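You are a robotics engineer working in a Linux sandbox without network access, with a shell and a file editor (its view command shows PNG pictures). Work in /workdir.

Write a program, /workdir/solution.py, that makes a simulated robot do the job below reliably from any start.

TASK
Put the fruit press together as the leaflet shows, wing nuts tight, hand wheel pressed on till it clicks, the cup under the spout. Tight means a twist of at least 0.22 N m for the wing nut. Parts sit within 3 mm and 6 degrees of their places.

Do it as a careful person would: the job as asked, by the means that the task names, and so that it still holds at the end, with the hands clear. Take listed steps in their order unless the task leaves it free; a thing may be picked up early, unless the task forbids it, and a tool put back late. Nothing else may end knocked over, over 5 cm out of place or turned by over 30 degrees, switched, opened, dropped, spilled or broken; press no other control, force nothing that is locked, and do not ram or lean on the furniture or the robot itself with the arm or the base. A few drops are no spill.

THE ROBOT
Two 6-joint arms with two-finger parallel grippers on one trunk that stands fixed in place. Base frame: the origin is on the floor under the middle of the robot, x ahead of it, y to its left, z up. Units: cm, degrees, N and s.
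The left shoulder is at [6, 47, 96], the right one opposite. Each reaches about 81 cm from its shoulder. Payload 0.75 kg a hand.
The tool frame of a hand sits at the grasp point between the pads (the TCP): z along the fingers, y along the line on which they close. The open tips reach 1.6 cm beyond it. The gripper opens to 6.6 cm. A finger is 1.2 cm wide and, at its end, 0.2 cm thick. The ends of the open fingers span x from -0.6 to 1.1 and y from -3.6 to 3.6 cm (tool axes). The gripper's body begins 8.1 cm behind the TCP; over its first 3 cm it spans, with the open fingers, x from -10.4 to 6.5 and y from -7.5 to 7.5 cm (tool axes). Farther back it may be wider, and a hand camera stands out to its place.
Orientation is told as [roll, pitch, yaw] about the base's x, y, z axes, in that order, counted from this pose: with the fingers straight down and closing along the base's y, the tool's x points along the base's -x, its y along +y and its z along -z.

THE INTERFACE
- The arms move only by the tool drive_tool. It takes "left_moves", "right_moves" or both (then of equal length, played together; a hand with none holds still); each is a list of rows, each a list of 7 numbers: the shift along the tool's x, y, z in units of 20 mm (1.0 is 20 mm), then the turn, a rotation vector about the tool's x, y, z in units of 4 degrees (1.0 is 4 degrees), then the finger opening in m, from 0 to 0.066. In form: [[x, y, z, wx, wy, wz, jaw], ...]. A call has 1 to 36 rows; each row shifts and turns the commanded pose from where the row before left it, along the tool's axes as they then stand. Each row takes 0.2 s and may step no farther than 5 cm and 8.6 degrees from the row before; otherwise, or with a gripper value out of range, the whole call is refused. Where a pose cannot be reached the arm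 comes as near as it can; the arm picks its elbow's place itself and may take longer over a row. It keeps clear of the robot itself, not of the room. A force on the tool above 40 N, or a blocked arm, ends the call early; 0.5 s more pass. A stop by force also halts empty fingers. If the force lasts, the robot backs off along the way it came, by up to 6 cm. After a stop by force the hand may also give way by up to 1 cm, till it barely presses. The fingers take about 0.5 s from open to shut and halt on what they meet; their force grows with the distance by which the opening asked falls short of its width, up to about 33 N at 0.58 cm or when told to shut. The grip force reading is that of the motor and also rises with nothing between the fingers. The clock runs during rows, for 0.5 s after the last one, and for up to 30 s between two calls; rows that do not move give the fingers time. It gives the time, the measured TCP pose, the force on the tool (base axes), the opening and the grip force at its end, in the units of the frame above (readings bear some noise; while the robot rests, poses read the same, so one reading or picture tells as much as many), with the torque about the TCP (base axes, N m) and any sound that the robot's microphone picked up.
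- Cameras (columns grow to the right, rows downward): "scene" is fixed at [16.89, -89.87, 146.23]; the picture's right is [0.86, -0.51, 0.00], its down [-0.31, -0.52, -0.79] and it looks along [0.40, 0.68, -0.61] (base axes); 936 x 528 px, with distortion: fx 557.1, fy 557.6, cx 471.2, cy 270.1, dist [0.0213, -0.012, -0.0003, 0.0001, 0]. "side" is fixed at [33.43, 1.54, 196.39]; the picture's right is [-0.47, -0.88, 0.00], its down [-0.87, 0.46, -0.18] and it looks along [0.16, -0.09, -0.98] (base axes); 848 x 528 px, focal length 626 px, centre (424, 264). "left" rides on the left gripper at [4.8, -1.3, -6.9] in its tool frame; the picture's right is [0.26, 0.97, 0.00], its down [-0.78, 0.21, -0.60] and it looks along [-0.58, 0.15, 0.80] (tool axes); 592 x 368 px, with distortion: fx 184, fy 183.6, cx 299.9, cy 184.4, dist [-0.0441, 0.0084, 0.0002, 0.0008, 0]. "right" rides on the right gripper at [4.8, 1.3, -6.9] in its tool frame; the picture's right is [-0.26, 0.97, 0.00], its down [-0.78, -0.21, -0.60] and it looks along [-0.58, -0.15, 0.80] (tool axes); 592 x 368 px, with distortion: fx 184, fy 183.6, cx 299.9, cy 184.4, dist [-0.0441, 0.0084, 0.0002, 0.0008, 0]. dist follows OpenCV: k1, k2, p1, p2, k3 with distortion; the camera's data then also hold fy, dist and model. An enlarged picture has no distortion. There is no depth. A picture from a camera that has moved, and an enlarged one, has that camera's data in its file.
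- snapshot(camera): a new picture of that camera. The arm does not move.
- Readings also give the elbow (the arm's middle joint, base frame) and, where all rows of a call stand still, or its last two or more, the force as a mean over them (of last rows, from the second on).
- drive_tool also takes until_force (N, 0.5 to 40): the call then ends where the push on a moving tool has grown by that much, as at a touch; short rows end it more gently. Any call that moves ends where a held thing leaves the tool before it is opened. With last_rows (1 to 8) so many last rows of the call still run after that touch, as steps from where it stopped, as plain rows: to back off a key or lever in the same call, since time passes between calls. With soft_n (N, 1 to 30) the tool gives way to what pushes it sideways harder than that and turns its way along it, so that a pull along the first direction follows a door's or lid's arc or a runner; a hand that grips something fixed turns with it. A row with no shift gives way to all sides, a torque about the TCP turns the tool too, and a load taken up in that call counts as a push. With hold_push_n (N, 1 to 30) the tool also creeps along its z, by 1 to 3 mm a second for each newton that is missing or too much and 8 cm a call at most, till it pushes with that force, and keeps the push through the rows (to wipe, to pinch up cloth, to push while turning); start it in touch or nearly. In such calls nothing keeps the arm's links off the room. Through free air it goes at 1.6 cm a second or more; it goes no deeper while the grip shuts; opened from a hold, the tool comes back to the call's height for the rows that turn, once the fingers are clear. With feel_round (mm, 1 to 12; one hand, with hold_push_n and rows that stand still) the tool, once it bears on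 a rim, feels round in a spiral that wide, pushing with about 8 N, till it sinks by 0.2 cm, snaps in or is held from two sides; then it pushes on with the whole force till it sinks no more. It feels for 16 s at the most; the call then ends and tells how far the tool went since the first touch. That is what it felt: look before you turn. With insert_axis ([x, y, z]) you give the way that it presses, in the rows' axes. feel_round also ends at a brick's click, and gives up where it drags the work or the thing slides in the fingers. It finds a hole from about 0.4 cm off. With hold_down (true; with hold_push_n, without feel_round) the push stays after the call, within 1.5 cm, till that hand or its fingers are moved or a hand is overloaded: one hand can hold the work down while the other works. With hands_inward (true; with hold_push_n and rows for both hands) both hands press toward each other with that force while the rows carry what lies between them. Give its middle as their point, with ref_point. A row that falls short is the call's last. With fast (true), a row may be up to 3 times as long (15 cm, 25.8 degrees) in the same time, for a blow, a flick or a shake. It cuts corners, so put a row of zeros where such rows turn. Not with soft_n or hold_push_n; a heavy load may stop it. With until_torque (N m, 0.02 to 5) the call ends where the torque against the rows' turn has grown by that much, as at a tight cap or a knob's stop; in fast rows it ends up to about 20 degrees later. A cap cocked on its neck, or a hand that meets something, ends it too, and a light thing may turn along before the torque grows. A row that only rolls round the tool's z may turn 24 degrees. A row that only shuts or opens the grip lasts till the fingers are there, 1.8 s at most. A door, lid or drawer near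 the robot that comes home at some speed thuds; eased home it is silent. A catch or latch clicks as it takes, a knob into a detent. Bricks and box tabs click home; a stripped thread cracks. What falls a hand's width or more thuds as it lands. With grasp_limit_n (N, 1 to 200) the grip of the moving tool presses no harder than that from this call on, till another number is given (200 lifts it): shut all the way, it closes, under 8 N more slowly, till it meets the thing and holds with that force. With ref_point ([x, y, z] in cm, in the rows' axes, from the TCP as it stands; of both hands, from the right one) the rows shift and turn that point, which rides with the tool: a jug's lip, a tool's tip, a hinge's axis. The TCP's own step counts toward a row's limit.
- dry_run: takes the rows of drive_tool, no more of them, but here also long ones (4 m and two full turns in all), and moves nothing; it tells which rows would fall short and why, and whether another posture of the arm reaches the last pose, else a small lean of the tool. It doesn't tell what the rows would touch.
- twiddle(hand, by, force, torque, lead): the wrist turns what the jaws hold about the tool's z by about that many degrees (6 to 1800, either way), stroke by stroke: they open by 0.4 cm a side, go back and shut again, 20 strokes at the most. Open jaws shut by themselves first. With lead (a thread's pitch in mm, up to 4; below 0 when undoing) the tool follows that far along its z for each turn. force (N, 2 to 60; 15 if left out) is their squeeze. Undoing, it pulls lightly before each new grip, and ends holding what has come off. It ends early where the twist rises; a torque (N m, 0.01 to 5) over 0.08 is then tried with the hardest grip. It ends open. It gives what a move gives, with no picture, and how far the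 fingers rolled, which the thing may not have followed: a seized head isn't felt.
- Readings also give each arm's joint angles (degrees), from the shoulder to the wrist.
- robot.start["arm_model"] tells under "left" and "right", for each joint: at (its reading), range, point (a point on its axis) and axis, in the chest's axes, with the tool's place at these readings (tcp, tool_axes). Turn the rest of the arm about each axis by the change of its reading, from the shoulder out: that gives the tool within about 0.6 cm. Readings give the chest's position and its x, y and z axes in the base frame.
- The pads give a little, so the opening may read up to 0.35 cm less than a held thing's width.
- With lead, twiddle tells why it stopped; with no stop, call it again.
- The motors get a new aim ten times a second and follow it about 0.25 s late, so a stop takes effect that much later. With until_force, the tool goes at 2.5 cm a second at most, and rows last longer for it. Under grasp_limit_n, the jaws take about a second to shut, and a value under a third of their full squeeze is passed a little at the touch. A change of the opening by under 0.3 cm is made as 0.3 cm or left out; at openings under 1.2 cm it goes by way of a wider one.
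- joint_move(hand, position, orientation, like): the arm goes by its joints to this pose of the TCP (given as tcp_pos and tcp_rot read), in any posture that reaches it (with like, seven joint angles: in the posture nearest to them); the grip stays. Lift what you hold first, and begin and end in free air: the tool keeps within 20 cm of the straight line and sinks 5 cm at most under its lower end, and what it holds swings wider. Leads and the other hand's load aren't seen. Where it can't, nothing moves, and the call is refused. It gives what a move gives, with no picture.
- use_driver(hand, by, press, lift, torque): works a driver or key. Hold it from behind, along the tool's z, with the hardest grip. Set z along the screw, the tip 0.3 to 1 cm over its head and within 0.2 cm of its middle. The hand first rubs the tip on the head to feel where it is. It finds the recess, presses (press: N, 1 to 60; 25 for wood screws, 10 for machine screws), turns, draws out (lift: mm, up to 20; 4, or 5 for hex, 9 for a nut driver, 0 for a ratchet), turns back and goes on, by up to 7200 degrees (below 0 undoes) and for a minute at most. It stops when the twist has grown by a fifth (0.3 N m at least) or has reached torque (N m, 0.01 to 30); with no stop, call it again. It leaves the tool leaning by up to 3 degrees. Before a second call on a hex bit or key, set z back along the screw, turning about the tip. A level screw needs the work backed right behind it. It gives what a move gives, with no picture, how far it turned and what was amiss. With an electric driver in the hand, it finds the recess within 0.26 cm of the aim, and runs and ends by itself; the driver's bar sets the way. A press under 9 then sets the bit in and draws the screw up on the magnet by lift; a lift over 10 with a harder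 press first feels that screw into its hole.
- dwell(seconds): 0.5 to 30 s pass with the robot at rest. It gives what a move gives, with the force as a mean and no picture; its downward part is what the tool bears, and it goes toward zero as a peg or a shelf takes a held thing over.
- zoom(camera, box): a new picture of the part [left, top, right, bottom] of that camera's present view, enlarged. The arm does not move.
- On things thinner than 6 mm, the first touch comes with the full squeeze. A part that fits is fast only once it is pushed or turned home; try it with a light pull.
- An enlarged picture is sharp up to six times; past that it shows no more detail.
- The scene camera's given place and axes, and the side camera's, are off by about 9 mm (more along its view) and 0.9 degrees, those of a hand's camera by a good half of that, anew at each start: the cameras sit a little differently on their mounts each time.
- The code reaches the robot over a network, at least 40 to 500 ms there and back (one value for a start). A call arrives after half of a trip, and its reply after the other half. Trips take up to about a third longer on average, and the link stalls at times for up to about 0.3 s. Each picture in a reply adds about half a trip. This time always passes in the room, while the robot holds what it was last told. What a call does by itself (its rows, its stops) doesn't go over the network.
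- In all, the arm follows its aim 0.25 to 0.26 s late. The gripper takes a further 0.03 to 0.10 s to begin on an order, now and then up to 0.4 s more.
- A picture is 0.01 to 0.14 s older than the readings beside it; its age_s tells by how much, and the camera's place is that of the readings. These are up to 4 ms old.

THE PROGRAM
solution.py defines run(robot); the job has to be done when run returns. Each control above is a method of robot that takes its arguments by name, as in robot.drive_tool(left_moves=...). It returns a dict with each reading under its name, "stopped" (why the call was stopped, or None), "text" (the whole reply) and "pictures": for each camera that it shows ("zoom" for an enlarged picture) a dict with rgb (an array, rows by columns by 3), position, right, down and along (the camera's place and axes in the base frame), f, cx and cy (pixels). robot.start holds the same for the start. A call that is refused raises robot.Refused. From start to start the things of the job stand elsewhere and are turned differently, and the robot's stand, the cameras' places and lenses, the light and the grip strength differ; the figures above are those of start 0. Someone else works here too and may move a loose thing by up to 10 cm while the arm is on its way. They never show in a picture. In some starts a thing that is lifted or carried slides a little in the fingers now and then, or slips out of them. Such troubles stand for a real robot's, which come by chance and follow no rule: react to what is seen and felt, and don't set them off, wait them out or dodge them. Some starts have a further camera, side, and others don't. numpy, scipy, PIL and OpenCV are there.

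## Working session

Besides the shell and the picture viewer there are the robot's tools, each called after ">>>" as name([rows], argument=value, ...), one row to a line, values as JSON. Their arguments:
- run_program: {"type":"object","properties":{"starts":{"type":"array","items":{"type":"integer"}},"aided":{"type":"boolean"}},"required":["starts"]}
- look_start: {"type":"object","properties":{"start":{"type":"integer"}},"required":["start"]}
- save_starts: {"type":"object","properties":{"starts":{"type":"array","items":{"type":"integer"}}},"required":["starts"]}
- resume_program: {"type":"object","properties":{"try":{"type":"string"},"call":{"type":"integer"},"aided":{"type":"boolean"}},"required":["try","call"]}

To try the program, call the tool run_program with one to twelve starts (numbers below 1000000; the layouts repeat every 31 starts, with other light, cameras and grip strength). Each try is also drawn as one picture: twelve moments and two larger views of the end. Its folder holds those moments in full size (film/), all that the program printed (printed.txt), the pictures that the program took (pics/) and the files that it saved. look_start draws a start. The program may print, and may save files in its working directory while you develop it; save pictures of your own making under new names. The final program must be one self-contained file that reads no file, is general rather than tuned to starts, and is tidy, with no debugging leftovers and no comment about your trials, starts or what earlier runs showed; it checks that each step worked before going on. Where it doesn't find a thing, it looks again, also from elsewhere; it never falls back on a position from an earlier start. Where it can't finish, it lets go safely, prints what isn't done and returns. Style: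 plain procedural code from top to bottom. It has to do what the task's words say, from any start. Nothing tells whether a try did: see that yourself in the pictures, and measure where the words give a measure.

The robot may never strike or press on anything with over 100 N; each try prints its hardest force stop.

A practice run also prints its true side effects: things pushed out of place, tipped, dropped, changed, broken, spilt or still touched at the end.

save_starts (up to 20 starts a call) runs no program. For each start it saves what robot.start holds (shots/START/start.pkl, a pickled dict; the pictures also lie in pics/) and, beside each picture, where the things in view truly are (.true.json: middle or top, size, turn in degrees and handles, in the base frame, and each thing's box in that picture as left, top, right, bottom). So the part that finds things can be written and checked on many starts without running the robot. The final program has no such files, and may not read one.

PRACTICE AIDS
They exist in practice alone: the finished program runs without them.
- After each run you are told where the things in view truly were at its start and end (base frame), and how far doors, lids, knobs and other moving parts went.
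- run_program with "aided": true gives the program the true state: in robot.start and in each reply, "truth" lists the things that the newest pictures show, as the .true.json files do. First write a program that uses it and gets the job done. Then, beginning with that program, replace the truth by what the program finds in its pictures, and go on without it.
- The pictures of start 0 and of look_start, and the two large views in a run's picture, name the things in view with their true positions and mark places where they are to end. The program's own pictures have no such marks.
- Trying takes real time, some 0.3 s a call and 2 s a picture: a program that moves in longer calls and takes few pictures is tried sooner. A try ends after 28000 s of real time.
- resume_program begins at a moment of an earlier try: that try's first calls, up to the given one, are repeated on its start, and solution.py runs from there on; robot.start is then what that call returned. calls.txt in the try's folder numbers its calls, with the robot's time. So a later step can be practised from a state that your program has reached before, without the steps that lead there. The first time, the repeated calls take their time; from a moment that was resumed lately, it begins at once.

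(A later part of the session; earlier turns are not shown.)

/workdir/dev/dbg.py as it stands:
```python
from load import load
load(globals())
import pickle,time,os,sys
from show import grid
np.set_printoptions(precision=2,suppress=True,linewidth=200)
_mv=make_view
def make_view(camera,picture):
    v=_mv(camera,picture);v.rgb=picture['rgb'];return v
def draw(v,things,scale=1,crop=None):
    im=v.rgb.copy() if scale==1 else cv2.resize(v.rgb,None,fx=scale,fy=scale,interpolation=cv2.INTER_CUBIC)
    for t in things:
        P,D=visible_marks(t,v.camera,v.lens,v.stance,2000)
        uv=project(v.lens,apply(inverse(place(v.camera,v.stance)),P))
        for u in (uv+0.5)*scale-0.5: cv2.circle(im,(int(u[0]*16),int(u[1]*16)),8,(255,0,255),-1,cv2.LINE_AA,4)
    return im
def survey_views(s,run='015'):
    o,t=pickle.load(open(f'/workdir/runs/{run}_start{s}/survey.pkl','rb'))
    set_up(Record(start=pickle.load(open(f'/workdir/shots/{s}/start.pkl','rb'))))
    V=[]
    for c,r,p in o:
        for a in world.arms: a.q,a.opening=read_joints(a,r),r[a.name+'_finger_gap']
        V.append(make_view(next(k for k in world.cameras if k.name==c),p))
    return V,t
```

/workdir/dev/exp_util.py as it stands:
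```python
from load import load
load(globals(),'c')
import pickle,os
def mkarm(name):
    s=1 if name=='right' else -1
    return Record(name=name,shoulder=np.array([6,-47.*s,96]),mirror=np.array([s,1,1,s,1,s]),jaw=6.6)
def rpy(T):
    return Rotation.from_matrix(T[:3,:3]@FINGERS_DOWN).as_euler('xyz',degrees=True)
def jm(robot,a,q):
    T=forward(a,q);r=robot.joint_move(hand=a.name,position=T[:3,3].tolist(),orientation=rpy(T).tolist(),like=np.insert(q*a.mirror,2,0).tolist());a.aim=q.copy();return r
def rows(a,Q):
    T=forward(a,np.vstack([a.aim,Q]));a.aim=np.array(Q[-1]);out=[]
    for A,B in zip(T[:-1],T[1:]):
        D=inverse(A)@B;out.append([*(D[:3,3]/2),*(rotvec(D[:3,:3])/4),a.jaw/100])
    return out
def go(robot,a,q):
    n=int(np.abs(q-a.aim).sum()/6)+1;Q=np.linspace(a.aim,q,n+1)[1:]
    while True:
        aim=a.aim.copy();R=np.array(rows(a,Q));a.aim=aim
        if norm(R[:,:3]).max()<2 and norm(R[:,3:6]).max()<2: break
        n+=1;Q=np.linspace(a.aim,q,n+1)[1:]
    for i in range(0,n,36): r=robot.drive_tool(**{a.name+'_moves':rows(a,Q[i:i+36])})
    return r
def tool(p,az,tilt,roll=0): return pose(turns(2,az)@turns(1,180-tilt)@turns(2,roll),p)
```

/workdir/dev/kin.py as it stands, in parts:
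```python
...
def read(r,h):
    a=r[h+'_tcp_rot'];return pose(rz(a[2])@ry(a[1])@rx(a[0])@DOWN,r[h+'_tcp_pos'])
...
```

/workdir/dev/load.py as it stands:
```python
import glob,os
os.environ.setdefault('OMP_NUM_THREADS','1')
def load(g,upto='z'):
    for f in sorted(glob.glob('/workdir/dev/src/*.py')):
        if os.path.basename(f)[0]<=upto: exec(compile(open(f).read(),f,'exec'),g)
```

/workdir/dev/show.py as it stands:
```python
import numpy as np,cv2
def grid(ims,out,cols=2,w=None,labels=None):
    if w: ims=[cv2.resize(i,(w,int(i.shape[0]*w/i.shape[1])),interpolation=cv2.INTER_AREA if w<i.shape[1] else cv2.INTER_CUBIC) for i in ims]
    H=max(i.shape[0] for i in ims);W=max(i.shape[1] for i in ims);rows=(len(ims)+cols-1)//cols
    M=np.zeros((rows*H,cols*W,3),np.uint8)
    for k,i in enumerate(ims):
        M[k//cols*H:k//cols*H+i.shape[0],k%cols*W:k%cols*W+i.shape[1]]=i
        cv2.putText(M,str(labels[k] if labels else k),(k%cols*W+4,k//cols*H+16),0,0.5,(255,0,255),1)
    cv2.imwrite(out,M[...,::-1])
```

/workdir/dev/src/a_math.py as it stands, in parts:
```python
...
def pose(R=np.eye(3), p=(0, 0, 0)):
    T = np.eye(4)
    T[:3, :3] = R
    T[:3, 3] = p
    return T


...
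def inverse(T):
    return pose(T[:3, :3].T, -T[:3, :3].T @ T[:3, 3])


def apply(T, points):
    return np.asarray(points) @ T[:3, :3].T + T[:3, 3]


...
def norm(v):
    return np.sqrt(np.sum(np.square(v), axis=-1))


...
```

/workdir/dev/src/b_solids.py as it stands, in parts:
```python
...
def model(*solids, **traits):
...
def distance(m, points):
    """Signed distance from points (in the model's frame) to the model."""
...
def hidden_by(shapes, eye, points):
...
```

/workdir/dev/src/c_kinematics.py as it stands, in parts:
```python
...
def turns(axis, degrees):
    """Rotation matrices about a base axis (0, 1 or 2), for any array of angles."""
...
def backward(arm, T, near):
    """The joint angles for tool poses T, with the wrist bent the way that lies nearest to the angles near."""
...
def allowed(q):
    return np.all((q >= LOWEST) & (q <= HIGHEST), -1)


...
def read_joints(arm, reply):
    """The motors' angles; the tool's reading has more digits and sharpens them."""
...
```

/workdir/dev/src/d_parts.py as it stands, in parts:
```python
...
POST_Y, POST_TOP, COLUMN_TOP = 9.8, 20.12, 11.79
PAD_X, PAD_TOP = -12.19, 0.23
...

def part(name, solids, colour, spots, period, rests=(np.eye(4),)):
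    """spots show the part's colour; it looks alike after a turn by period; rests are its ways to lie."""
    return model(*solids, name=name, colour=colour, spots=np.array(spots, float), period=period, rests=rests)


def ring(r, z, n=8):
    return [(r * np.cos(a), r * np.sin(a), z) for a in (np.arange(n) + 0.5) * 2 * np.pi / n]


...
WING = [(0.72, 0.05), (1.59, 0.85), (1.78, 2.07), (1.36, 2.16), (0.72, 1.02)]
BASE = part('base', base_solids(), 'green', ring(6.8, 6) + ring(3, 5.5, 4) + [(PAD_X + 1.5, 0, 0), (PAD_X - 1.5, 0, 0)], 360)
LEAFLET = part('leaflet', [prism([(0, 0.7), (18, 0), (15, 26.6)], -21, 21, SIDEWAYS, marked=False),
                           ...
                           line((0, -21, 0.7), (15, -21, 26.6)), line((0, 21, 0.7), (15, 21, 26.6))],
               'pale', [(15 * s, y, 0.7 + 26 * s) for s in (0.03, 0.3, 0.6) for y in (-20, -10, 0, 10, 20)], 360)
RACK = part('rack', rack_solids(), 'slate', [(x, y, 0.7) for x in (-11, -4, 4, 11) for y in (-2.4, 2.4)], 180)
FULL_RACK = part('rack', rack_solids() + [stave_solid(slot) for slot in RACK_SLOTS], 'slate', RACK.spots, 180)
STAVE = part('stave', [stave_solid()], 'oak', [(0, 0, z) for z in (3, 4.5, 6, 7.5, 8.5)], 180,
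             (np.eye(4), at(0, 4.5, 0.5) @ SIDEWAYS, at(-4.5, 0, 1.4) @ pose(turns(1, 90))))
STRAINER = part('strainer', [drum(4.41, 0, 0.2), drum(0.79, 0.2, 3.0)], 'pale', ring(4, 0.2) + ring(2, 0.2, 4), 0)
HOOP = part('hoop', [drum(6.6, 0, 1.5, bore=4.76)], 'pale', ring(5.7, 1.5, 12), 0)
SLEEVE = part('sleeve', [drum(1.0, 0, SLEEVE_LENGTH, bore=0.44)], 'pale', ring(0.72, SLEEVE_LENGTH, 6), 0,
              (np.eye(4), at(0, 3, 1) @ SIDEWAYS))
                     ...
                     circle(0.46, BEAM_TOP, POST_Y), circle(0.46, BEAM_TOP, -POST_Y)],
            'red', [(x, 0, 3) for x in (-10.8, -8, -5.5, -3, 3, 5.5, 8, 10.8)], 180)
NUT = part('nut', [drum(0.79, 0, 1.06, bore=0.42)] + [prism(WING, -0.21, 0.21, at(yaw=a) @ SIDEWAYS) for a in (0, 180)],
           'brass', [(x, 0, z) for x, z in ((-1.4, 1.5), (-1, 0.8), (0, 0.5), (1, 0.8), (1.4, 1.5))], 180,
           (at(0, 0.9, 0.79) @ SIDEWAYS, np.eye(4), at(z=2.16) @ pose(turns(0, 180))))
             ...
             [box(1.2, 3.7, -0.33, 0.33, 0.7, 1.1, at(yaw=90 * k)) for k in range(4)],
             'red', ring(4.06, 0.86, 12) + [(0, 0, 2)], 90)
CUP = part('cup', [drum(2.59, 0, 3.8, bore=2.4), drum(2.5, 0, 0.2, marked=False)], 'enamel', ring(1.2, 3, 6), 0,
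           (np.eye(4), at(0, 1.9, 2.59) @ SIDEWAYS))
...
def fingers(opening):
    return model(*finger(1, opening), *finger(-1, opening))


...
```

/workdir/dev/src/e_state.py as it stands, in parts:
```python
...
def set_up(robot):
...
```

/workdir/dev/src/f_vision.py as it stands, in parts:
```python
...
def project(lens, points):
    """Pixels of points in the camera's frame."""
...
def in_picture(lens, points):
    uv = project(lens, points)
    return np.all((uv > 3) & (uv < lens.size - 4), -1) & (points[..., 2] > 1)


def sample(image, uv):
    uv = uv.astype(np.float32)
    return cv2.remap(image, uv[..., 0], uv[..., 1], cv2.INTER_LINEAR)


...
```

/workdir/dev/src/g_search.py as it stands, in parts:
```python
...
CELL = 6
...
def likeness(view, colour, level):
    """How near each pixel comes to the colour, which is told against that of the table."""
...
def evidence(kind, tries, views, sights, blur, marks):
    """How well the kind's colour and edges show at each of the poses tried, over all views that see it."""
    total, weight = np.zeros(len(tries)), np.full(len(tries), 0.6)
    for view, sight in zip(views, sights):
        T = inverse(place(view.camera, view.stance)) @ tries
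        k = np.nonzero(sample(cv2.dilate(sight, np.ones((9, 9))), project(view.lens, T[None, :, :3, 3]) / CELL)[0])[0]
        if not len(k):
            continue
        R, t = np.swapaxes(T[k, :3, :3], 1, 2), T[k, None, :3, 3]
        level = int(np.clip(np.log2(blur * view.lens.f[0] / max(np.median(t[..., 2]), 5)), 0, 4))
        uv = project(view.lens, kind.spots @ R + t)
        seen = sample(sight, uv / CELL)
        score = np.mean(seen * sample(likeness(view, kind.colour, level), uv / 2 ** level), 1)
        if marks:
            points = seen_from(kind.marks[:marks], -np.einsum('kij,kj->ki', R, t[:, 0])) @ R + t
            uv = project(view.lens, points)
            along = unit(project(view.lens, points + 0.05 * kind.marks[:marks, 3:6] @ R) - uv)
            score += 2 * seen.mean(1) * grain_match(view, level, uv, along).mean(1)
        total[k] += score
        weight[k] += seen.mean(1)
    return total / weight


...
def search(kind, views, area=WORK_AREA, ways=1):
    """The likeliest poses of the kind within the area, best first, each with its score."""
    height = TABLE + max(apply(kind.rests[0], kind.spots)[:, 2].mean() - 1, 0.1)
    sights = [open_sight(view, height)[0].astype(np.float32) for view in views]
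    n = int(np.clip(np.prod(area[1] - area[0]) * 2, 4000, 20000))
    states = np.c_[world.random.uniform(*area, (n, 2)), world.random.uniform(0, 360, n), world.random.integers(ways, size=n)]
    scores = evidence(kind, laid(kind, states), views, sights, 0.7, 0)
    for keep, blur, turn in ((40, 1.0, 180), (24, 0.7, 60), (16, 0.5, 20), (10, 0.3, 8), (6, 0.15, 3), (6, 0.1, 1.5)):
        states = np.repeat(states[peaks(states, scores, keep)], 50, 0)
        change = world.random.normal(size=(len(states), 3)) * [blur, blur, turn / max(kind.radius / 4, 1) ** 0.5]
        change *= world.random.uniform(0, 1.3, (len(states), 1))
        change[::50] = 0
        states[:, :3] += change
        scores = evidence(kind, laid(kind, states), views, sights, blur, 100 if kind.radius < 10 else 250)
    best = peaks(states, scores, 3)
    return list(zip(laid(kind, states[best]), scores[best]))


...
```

View /tmp/m.png

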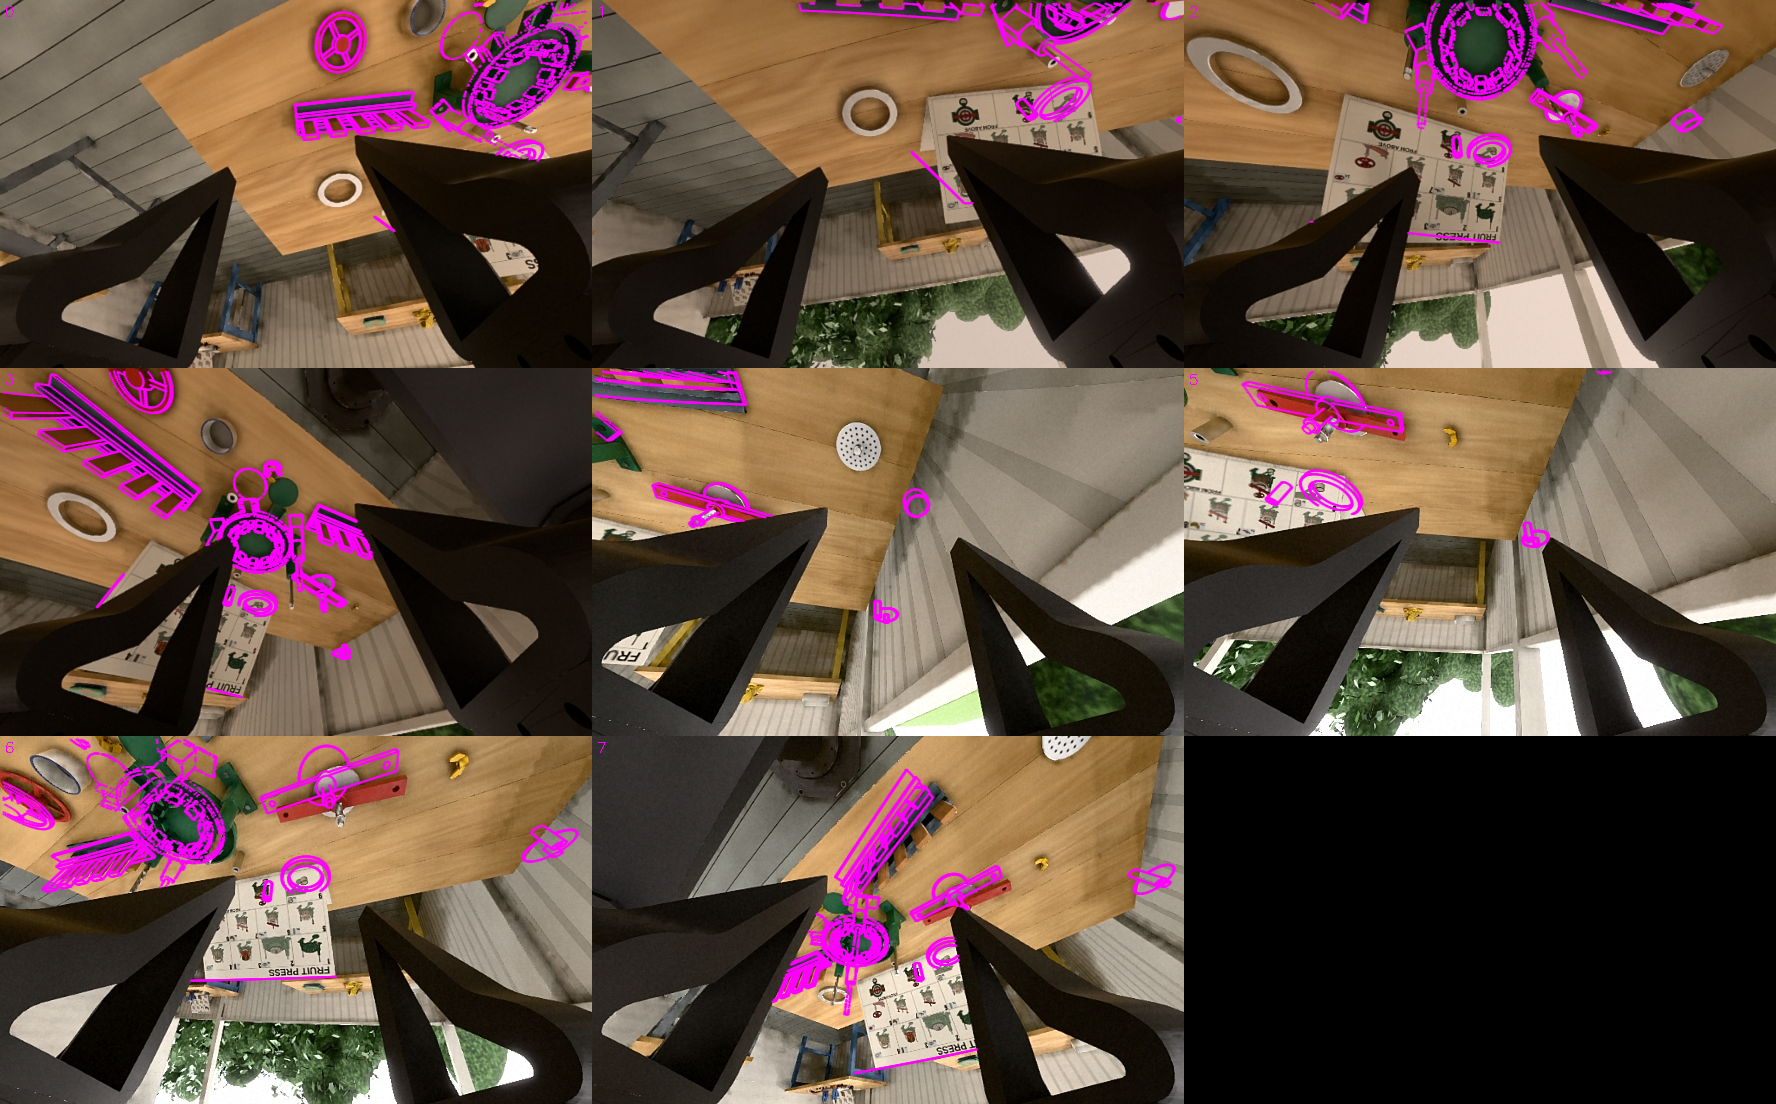

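```bash
cd /workdir/dev; cat > cover.py <<'EOF'
from dbg import *
st=pickle.load(open('../shots/0/start.pkl','rb'));set_up(Record(start=st))
a,b=world.arms;rng=np.random.default_rng(1)
def tool(p,az,tilt,roll=0): return pose(turns(2,az)@turns(1,180-tilt)@turns(2,roll),p)
G=np.array([[x,y,76] for x in np.arange(27,84,3) for y in np.arange(-60,61,3)],float);NY=41
B=np.array([[x,y,80] for x in (42,55,70) for y in (-15,0,15)],float)
C=[];M=[]
while len(C)<1500:
    az,r,z,tilt,roll=rng.uniform([-20,20,108,-20,-60],[60,62,120,25,60]).round()
    T=tool(a.shoulder+turns(2,az)@[r,0,z-96],az,tilt,roll);q=backward(a,T,np.array([0,0,90,0,90,0]))
    if not allowed(q) or q[4]>112 or q[2]<40 or T[1,3]>-5 or T[0,3]<22: continue
    Cm=T@a.camera.T;P=np.vstack([G,B]);L=apply(inverse(Cm),P);ok=in_picture(a.camera.lens,L)
    uv=project(a.camera.lens,L);ok&=np.all((uv>15)&(uv<a.camera.lens.size-15),1)
    for d in ([2,0,0],[-2,0,0],[0,2,0],[0,-2,0]): ok&=~hidden_by([(fingers(6.6),T)],Cm[:3,3],P+d)
    C.append((az,r,z,tilt,roll,*q.round()));M.append(ok*np.minimum(1,(50/norm(L)))**2)
M=np.array(M);Bv=(M[:,len(G):]>0).mean(1);M=M[:,:len(G)].reshape(len(C),-1,NY)
def val(I):
    m=M[I].sum(0);m=m+m[:,::-1];return np.mean(1-np.exp(-m/1.2))+0.3*np.min(1-np.exp(-m/1.2))+0.1*Bv[I].mean()
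for n in (3,4):
    best=None
    for rep in range(3):
        I=list(rng.integers(len(C),size=n))
        for it in range(3):
            for k in range(n): I[k]=max(range(len(C)),key=lambda j:val(I[:k]+[j]+I[k+1:]))
        if best is None or val(I)>val(best): best=list(I)
    m=(M[best]>0).sum(0);print(n,val(best),np.bincount((m+m[:,::-1]).ravel()))
    for j in best: print(np.array(C[j]),Bv[j])
EOF
export OMP_NUM_THREADS=1; time python cover.py
```

```text
3 1.167402136401263 [  0   0   8  94 276 274 127]
[ 50.  37. 115.  24.  11.  50. -12.  89.   0.  79.  11.] 1.0
[ 27.  27. 110. -10. -21.  27. -10.  94.   0. 106. -21.] 0.8888888888888888
[ 28.  32. 110. -14. -42.  28.   2.  81.  -0. 111. -42.] 0.8888888888888888
4 1.259078926237542 [  0   0   0   4  59 216 130 170 200]
[ 17.  31. 109. -12. -58.  17.  -1.  87.   0. 107. -58.] 0.8888888888888888
[ 56.  46. 117.  21.  21.  56.  10.  58.  -0.  91.  21.] 1.0
[ 10.  22. 110. -11. -48.  10. -19. 102.  -0. 107. -48.] 1.0
[ 50.  37. 115.  24.  11.  50. -12.  89.   0.  79.  11.] 1.0
real	0m10.950s
user	0m10.747s
sys	0m0.132s
```

```bash
cd /workdir/dev; python - <<'EOF'
s=open('src/d_parts.py').read()
a=s.index('def part(');b=s.index('def ring(')
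s=s[:a]+'''def part(name, solids, colour, spots, rests=(np.eye(4),), swing=180):
    """spots show the part's colour and the halo beside them does not; rests are its ways to lie."""
    m = model(*solids, name=name, colour=colour, spots=np.array(spots, float), rests=rests, swing=swing)
    halo = np.vstack([m.spots + apply(at(yaw=a), X * r) for r in (1, 1.7, 2.6, 3.5) for a in range(0, 360, 30)])
    halo = halo[np.abs(distance(m, halo) - 1.1) < 0.4]
    m.halo = halo[np.random.default_rng(0).permutation(len(halo))[:16]]
    return m


'''+s[b:]
s=s.replace("""'green', ring(6.8, 6) + ring(3, 5.5, 4) + [(PAD_X + 1.5, 0, 0), (PAD_X - 1.5, 0, 0)], 360)""","""'green', ring(7.5, 6, 6) + [(0, 0, 5.5), (-10.5, 0, 6), (PAD_X - 2, 0, 0)] +
            [(x, side * POST_Y, z) for side in (1, -1) for x, z in ((-3, 0), (3, 0), (0, 10))], swing=30)""")
s=s.replace("for y in (-20, -10, 0, 10, 20)], 360)","for y in (-20, -10, 0, 10, 20)], swing=45)")
s=s.replace("for y in (-2.4, 2.4)], 180)","for y in (-2.4, 2.4)])").replace("RACK.spots, 180)","RACK.spots)").replace("7.5, 8.5)], 180,","7.5, 8.5)],")
s=s.replace("ring(2, 0.2, 4), 0)","ring(2, 0.2, 4))").replace("1.5, 12), 0)","1.5, 12))").replace("SLEEVE_LENGTH, 6), 0,","SLEEVE_LENGTH, 6),").replace("8, 10.8)], 180)","8, 10.8)])")
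s=s.replace("(1.4, 1.5))], 180,","(1.4, 1.5))],").replace("[(0, 0, 2)], 90)","[(0, 0, 2)])").replace("ring(1.2, 3, 6), 0,","ring(1.2, 3, 6),")
open('src/d_parts.py','w').write(s)
s=open('src/g_search.py').read()
s=s.replace("""        uv = project(view.lens, kind.spots @ R + t)
        seen = sample(sight, uv / CELL)
        score = np.mean(seen * sample(likeness(view, kind.colour, level), uv / 2 ** level), 1)
""","""        uv, halo = project(view.lens, kind.spots @ R + t), project(view.lens, kind.halo @ R + t)
        seen, like = sample(sight, uv / CELL), likeness(view, kind.colour, level)
        score = np.mean(seen * (sample(like, uv / 2 ** level) - sample(like, halo / 2 ** level).mean(1, keepdims=True)), 1)
""")
s=s.replace("world.random.uniform(0, 360, n)","world.random.uniform(-kind.swing, kind.swing, n)")
s=s.replace("((40, 1.0, 180), (24, 0.7, 60), (16, 0.5, 20), (10, 0.3, 8), (6, 0.15, 3), (6, 0.1, 1.5))","((40, 1.0, 1), (24, 0.7, 0.4), (16, 0.5, 0.15), (10, 0.3, 0.08), (6, 0.15, 0.04), (6, 0.1, 0.02))")
s=s.replace("turn / max(kind.radius / 4, 1) ** 0.5]","turn * kind.swing * min(4 / kind.radius, 1) ** 0.5]")
open('src/g_search.py','w').write(s)
EOF
cd ..; cat > solution.py <<'EOF'
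import sys; sys.path.insert(0,'/workdir/dev')
from exp_util import *
PARK=np.array([0,-40,110,0,70,0.])
def run(robot):
    A=[mkarm(n) for n in ('right','left')];out=[];r=robot.start
    for a in A:
        a.aim=read_joints(a,r);jm(robot,a,a.aim);r=go(robot,a,PARK*1.0)
    clean=lambda r:{k:v for k,v in r.items() if k not in('truth','pictures','text')}
    for c in ('scene','side'): out.append((c,clean(r),robot.snapshot(camera=c)['pictures'][c]))
    for a in A:
        for q in ([10,-19,102,0,107,-48],[17,-1,87,0,107,-58],[56,10,58,0,91,21],[50,-12,89,0,79,11]):
            r=go(robot,a,q*a.mirror*1.0)
            out.append((a.name,clean(r),robot.snapshot(camera=a.name)['pictures'][a.name]))
        r=go(robot,a,PARK*1.0)
    pickle.dump((out,robot.start['truth']),open('survey.pkl','wb'))
EOF
```

```text
(no output)
```

>>> run_program(starts=[3,7,12,17,26], aided=true)

```text
start 3: the program ran to its end; ended at 65 s after 25 calls; force stops 0; side effects: none; picture: runs/016_start3/film.png
truly, at the start (base frame, cm): oak stave middle [41.4, 33.8, 79.3], turned -92.0 degrees; oak stave middle [41.2, 28.6, 79.3], turned -92.0 degrees; oak stave middle [41.1, 23.4, 79.3], turned -92.0 degrees; oak stave middle [40.9, 18.2, 79.3], turned -92.0 degrees; oak stave middle [40.7, 13.1, 79.3], turned -92.0 degrees; oak stave middle [46.0, -24.6, 79.3], turned -90.0 degrees; oak stave middle [46.0, -29.8, 79.3], turned -90.0 degrees; oak stave middle [46.0, -35.0, 79.3], turned -90.0 degrees; oak stave middle [46.0, -40.2, 79.3], turned -90.0 degrees; oak stave middle [46.0, -45.4, 79.3], turned -90.0 degrees; post sleeve middle [66.9, 7.2, 77.0], turned 16.0 degrees; post sleeve middle [58.2, -36.1, 77.0], turned -13.0 degrees; strainer disc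 middle [36.8, 45.5, 75.5], turned 5.0 degrees; basket hoop middle [60.3, -23.6, 74.7], turned 107.0 degrees; press yoke middle [57.3, 35.2, 79.3], turned -96.0 degrees; enamel juice cup middle [40.5, 4.9, 75.9], turned -95.0 degrees
truly, at the end (base frame, cm): oak stave middle [41.4, 33.8, 79.3], turned -92.0 degrees; oak stave middle [41.2, 28.6, 79.3], turned -92.0 degrees; oak stave middle [41.1, 23.4, 79.3], turned -92.0 degrees; oak stave middle [40.9, 18.2, 79.3], turned -92.0 degrees; oak stave middle [40.7, 13.1, 79.3], turned -92.0 degrees; oak stave middle [46.0, -24.6, 79.3], turned -90.0 degrees; oak stave middle [46.0, -29.8, 79.3], turned -90.0 degrees; oak stave middle [46.0, -35.0, 79.3], turned -90.0 degrees; oak stave middle [46.0, -40.2, 79.3], turned -90.0 degrees; oak stave middle [46.0, -45.4, 79.3], turned -90.0 degrees; post sleeve middle [66.9, 7.2, 77.0], turned 16.0 degrees; post sleeve middle [58.2, -36.1, 77.0], turned -13.0 degrees; strainer disc middle [36.8, 45.5, 75.5], turned 5.0 degrees; basket hoop middle [60.3, -23.6, 74.7], turned 107.0 degrees; press yoke middle [57.3, 35.2, 79.3], turned -96.0 degrees; enamel juice cup middle [40.5, 4.9, 75.9], turned -95.0 degrees

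start 7: the program ran to its end; ended at 58 s after 24 calls; force stops 0; side effects: none; picture: runs/016_start7/film.png
truly, at the start (base frame, cm): oak stave middle [59.5, 48.8, 79.3], turned -88.0 degrees; oak stave middle [59.7, 43.6, 79.3], turned -88.0 degrees; oak stave middle [59.9, 38.4, 79.3], turned -88.0 degrees; oak stave middle [60.1, 33.2, 79.3], turned -88.0 degrees; oak stave middle [60.3, 28.0, 79.3], turned -88.0 degrees; oak stave middle [59.2, -15.3, 79.3], turned -87.0 degrees; oak stave middle [59.5, -20.5, 79.3], turned -87.0 degrees; oak stave middle [59.8, -25.7, 79.3], turned -87.0 degrees; oak stave middle [60.2, -30.9, 79.3], turned -87.0 degrees; oak stave middle [60.5, -36.0, 79.3], turned -87.0 degrees; post sleeve middle [44.7, 16.5, 77.0], turned -101.0 degrees; post sleeve middle [62.2, -41.5, 77.0], turned -171.0 degrees; strainer disc middle [49.1, 54.4, 75.5], turned 4.0 degrees; basket hoop middle [74.1, -28.8, 74.7], turned -2.0 degrees; press yoke middle [74.6, 27.0, 79.3], turned -113.0 degrees; enamel juice cup middle [50.5, -5.1, 75.9], turned -40.0 degrees
truly, at the end (base frame, cm): oak stave middle [59.5, 48.8, 79.3], turned -88.0 degrees; oak stave middle [59.7, 43.6, 79.3], turned -88.0 degrees; oak stave middle [59.9, 38.4, 79.3], turned -88.0 degrees; oak stave middle [60.1, 33.2, 79.3], turned -88.0 degrees; oak stave middle [60.3, 28.0, 79.3], turned -88.0 degrees; oak stave middle [59.2, -15.3, 79.3], turned -87.0 degrees; oak stave middle [59.5, -20.5, 79.3], turned -87.0 degrees; oak stave middle [59.8, -25.7, 79.3], turned -87.0 degrees; oak stave middle [60.2, -30.9, 79.3], turned -87.0 degrees; oak stave middle [60.5, -36.0, 79.3], turned -87.0 degrees; post sleeve middle [44.7, 16.5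, 77.0], turned -101.0 degrees; post sleeve middle [62.2, -41.5, 77.0], turned -171.0 degrees; strainer disc middle [49.1, 54.4, 75.5], turned 4.0 degrees; basket hoop middle [74.1, -28.8, 74.7], turned -2.0 degrees; press yoke middle [74.6, 27.0, 79.3], turned -113.0 degrees; enamel juice cup middle [50.5, -5.1, 75.9], turned -40.0 degrees

start 12: the program ran to its end; ended at 62 s after 25 calls; force stops 0; side effects: none; picture: runs/016_start12/film.png
truly, at the start (base frame, cm): oak stave middle [39.8, 22.2, 79.3], turned -80.0 degrees; oak stave middle [40.8, 17.1, 79.3], turned -80.0 degrees; oak stave middle [41.7, 12.0, 79.3], turned -80.0 degrees; oak stave middle [42.6, 6.9, 79.3], turned -80.0 degrees; oak stave middle [43.5, 1.7, 79.3], turned -80.0 degrees; oak stave middle [55.1, -29.2, 79.3], turned -104.0 degrees; oak stave middle [53.8, -34.2, 79.3], turned -104.0 degrees; oak stave middle [52.5, -39.3, 79.3], turned -104.0 degrees; oak stave middle [51.2, -44.3, 79.3], turned -104.0 degrees; oak stave middle [49.9, -49.3, 79.3], turned -104.0 degrees; post sleeve middle [67.3, -9.7, 77.0], turned 135.0 degrees; post sleeve middle [47.2, -19.0, 77.0], turned 97.0 degrees; strainer disc middle [43.3, 45.6, 75.5], turned 18.0 degrees; basket hoop middle [73.6, -47.1, 74.7], turned -129.0 degrees; press yoke middle [62.9, 16.8, 79.3], turned 81.0 degrees; enamel juice cup middle [39.3, -25.6, 75.9], turned 74.0 degrees
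truly, at the end (base frame, cm): oak stave middle [39.8, 22.2, 79.3], turned -80.0 degrees; oak stave middle [40.8, 17.1, 79.3], turned -80.0 degrees; oak stave middle [41.7, 12.0, 79.3], turned -80.0 degrees; oak stave middle [42.6, 6.9, 79.3], turned -80.0 degrees; oak stave middle [43.5, 1.7, 79.3], turned -80.0 degrees; oak stave middle [55.1, -29.2, 79.3], turned -104.0 degrees; oak stave middle [53.8, -34.2, 79.3], turned -104.0 degrees; oak stave middle [52.5, -39.3, 79.3], turned -104.0 degrees; oak stave middle [51.2, -44.3, 79.3], turned -104.0 degrees; oak stave middle [49.9, -49.3, 79.3], turned -104.0 degrees; post sleeve middle [67.3, -9.7, 77.0], turned 135.0 degrees; post sleeve middle [47.2, -19.0, 77.0], turned 97.0 degrees; strainer disc middle [43.3, 45.6, 75.5], turned 18.0 degrees; basket hoop middle [73.6, -47.1, 74.7], turned -129.0 degrees; press yoke middle [62.9, 16.8, 79.3], turned 81.0 degrees; enamel juice cup middle [39.3, -25.6, 75.9], turned 74.0 degrees

start 17: the program ran to its end; ended at 61 s after 24 calls; force stops 0; side effects: none; picture: runs/016_start17/film.png
truly, at the start (base frame, cm): oak stave middle [58.5, 48.7, 79.3], turned -80.0 degrees; oak stave middle [59.3, 43.6, 79.3], turned -80.0 degrees; oak stave middle [60.2, 38.5, 79.3], turned -80.0 degrees; oak stave middle [61.0, 33.3, 79.3], turned -80.0 degrees; oak stave middle [61.9, 28.2, 79.3], turned -80.0 degrees; oak stave middle [55.9, -18.6, 79.3], turned -89.0 degrees; oak stave middle [56.0, -23.8, 79.3], turned -89.0 degrees; oak stave middle [56.1, -29.0, 79.3], turned -89.0 degrees; oak stave middle [56.2, -34.2, 79.3], turned -89.0 degrees; oak stave middle [56.3, -39.4, 79.3], turned -89.0 degrees; post sleeve middle [52.6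, 15.1, 77.0], turned -49.0 degrees; post sleeve middle [50.9, -2.2, 77.0], turned -150.0 degrees; strainer disc middle [47.2, 44.5, 75.5], turned 168.0 degrees; basket hoop middle [69.5, -36.8, 74.7], turned 175.0 degrees; press yoke middle [72.8, 30.4, 79.3], turned -92.0 degrees; enamel juice cup middle [43.9, 19.5, 75.9], turned -113.0 degrees
truly, at the end (base frame, cm): oak stave middle [58.5, 48.7, 79.3], turned -80.0 degrees; oak stave middle [59.3, 43.6, 79.3], turned -80.0 degrees; oak stave middle [60.2, 38.5, 79.3], turned -80.0 degrees; oak stave middle [61.0, 33.3, 79.3], turned -80.0 degrees; oak stave middle [61.9, 28.2, 79.3], turned -80.0 degrees; oak stave middle [55.9, -18.6, 79.3], turned -89.0 degrees; oak stave middle [56.0, -23.8, 79.3], turned -89.0 degrees; oak stave middle [56.1, -29.0, 79.3], turned -89.0 degrees; oak stave middle [56.2, -34.2, 79.3], turned -89.0 degrees; oak stave middle [56.3, -39.4, 79.3], turned -89.0 degrees; post sleeve middle [52.6, 15.1, 77.0], turned -49.0 degrees; post sleeve middle [50.9, -2.2, 77.0], turned -150.0 degrees; strainer disc middle [47.2, 44.5, 75.5], turned 168.0 degrees; basket hoop middle [69.5, -36.8, 74.7], turned 175.0 degrees; press yoke middle [72.8, 30.4, 79.3], turned -92.0 degrees; enamel juice cup middle [43.9, 19.5, 75.9], turned -113.0 degrees

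start 26: the program ran to its end; ended at 67 s after 25 calls; force stops 0; side effects: none; picture: runs/016_start26/film.png
truly, at the start (base frame, cm): oak stave middle [53.3, 36.8, 79.3], turned -91.0 degrees; oak stave middle [53.2, 31.7, 79.3], turned -91.0 degrees; oak stave middle [53.1, 26.5, 79.3], turned -91.0 degrees; oak stave middle [52.9, 21.3, 79.3], turned -91.0 degrees; oak stave middle [52.8, 16.1, 79.3], turned -91.0 degrees; oak stave middle [55.6, -24.0, 79.3], turned -97.0 degrees; oak stave middle [54.9, -29.1, 79.3], turned -97.0 degrees; oak stave middle [54.3, -34.3, 79.3], turned -97.0 degrees; oak stave middle [53.6, -39.5, 79.3], turned -97.0 degrees; oak stave middle [53.0, -44.6, 79.3], turned -97.0 degrees; post sleeve middle [45.1, 21.9, 77.0], turned -61.0 degrees; post sleeve middle [71.7, -42.9, 77.0], turned -66.0 degrees; strainer disc middle [41.3, 13.6, 75.5], turned 1.0 degrees; basket hoop middle [69.0, -30.4, 74.7], turned -88.0 degrees; press yoke middle [68.5, 12.4, 79.3], turned 74.0 degrees; enamel juice cup middle [38.9, -0.9, 75.9], turned -55.0 degrees
truly, at the end (base frame, cm): oak stave middle [53.3, 36.8, 79.3], turned -91.0 degrees; oak stave middle [53.2, 31.7, 79.3], turned -91.0 degrees; oak stave middle [53.1, 26.5, 79.3], turned -91.0 degrees; oak stave middle [52.9, 21.3, 79.3], turned -91.0 degrees; oak stave middle [52.8, 16.1, 79.3], turned -91.0 degrees; oak stave middle [55.6, -24.0, 79.3], turned -97.0 degrees; oak stave middle [54.9, -29.1, 79.3], turned -97.0 degrees; oak stave middle [54.3, -34.3, 79.3], turned -97.0 degrees; oak stave middle [53.6, -39.5, 79.3], turned -97.0 degrees; oak stave middle [53.0, -44.6, 79.3], turned -97.0 degrees; post sleeve middle [45.1, 21.9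, 77.0], turned -61.0 degrees; post sleeve middle [71.7, -42.9, 77.0], turned -66.0 degrees; strainer disc middle [41.3, 13.6, 75.5], turned 1.0 degrees; basket hoop middle [69.0, -30.4, 74.7], turned -88.0 degrees; press yoke middle [68.5, 12.4, 79.3], turned 74.0 degrees; enamel juice cup middle [38.9, -0.9, 75.9], turned -55.0 degrees
```

```bash
cd /workdir/dev; export OMP_NUM_THREADS=1; time python t_search.py 12 h 016
```

```text
base [(array([ 55., -12.]), -1, np.float64(0.56)), (array([ 55., -12.]), 2, np.float64(0.56)), (array([ 57., -10.]), 0, np.float64(0.66)), (array([ 57., -11.]), 2, np.float64(0.53)), (array([ 59., -13.]), 1, np.float64(0.34)), (array([ 59., -13.]), 1, np.float64(0.45)), (array([ 54., -11.]), 5, np.float64(0.57)), (array([ 55., -11.]), 5, np.float64(0.45))] 6.403534412384033
2 350 0.57 1.1 | 6 350 0.5 1.6 | 0 350 0.56 0.8 | 1 350 0.56 0.7 | 3 350 0.58 0.9 | 7 350 0.51 1.2 | 5 350 0.6 2.4 | 4 350 0.53 0.5 | [55.16 -9.7  74.  ] -0.08421625680659921
leaflet [ 73.9  -20.09  74.  ] -7 err  score [0.8  0.71 0.68] Q [0.74 0.39 0.44 0.51 0.51 0.62 0.53 0.59] 5.5
rack [41.59 11.92 73.99] 101 err 0.13 score [1.11 0.93 0.89] Q [0.5  0.51 0.43 0.46 0.53 0.68 0.4  0.47] 6.2
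rack [ 52.45 -38.99  74.01] -104 err 0.31 score [0.87 0.7  0.68] Q [0.76 0.69 0.71 0.74 0.5  0.52 0.62 0.55] 6.1
yoke [62.74 17.2  73.98] -99 err 0.43 score [1.24 0.8  0.7 ] Q [0.55 0.62 0.67 0.68 0.73 0.77 0.81 0.81] 5.8
wheel [ 38.56 -39.07  73.98] -166 err  score [1.4  0.67 0.57] Q [0.73 0.81 0.59 0.59 0.57 0.59 0.56 0.54] 2.6
hoop [ 73.51 -46.77  73.98] 152 err 0.34 score [1.52 1.07 0.94] Q [0.76 0.81 0.81 0.58 0.7  0.86 0.64] 2.7
strainer [43.06 45.98 74.02] -82 err 0.45 score [1.67 0.77 0.77] Q [0.62 0.76 0.7  0.8  0.87 0.85 1.  ] 2.6
cup [ 39.17 -25.63  74.01] -116 err 0.13 score [1.23 0.63 0.59] Q [0.43 0.48 0.54 0.6  0.58 0.67 0.42 0.56] 2.7
nut [ 40.44 -15.18  74.79] -163 err  score [0.93 0.86 0.73] Q [0.6  0.48 0.52 0.58 0.4  0.38 0.37 0.46] 2.8
nut [ 40.42 -15.19  74.79] -168 err  score [0.94 0.87 0.81] Q [0.65 0.46 0.59 0.52 0.48 0.46 0.33 0.41] 2.8
sleeve [ 46.98 -18.82  74.  ] 44 err 0.29 score [1.14 0.43 0.42] Q [0.66 0.78 0.92 0.6  0.44 0.55 0.61 0.56] 2.6
sleeve [ 47.  -18.8  74. ] -152 err 0.28 score [0.95 0.87 0.43] Q [0.8  0.75 0.94 0.63 0.57 0.49 0.63 0.54] 2.4
real	0m53.091s
user	0m52.017s
sys	0m0.955s
```

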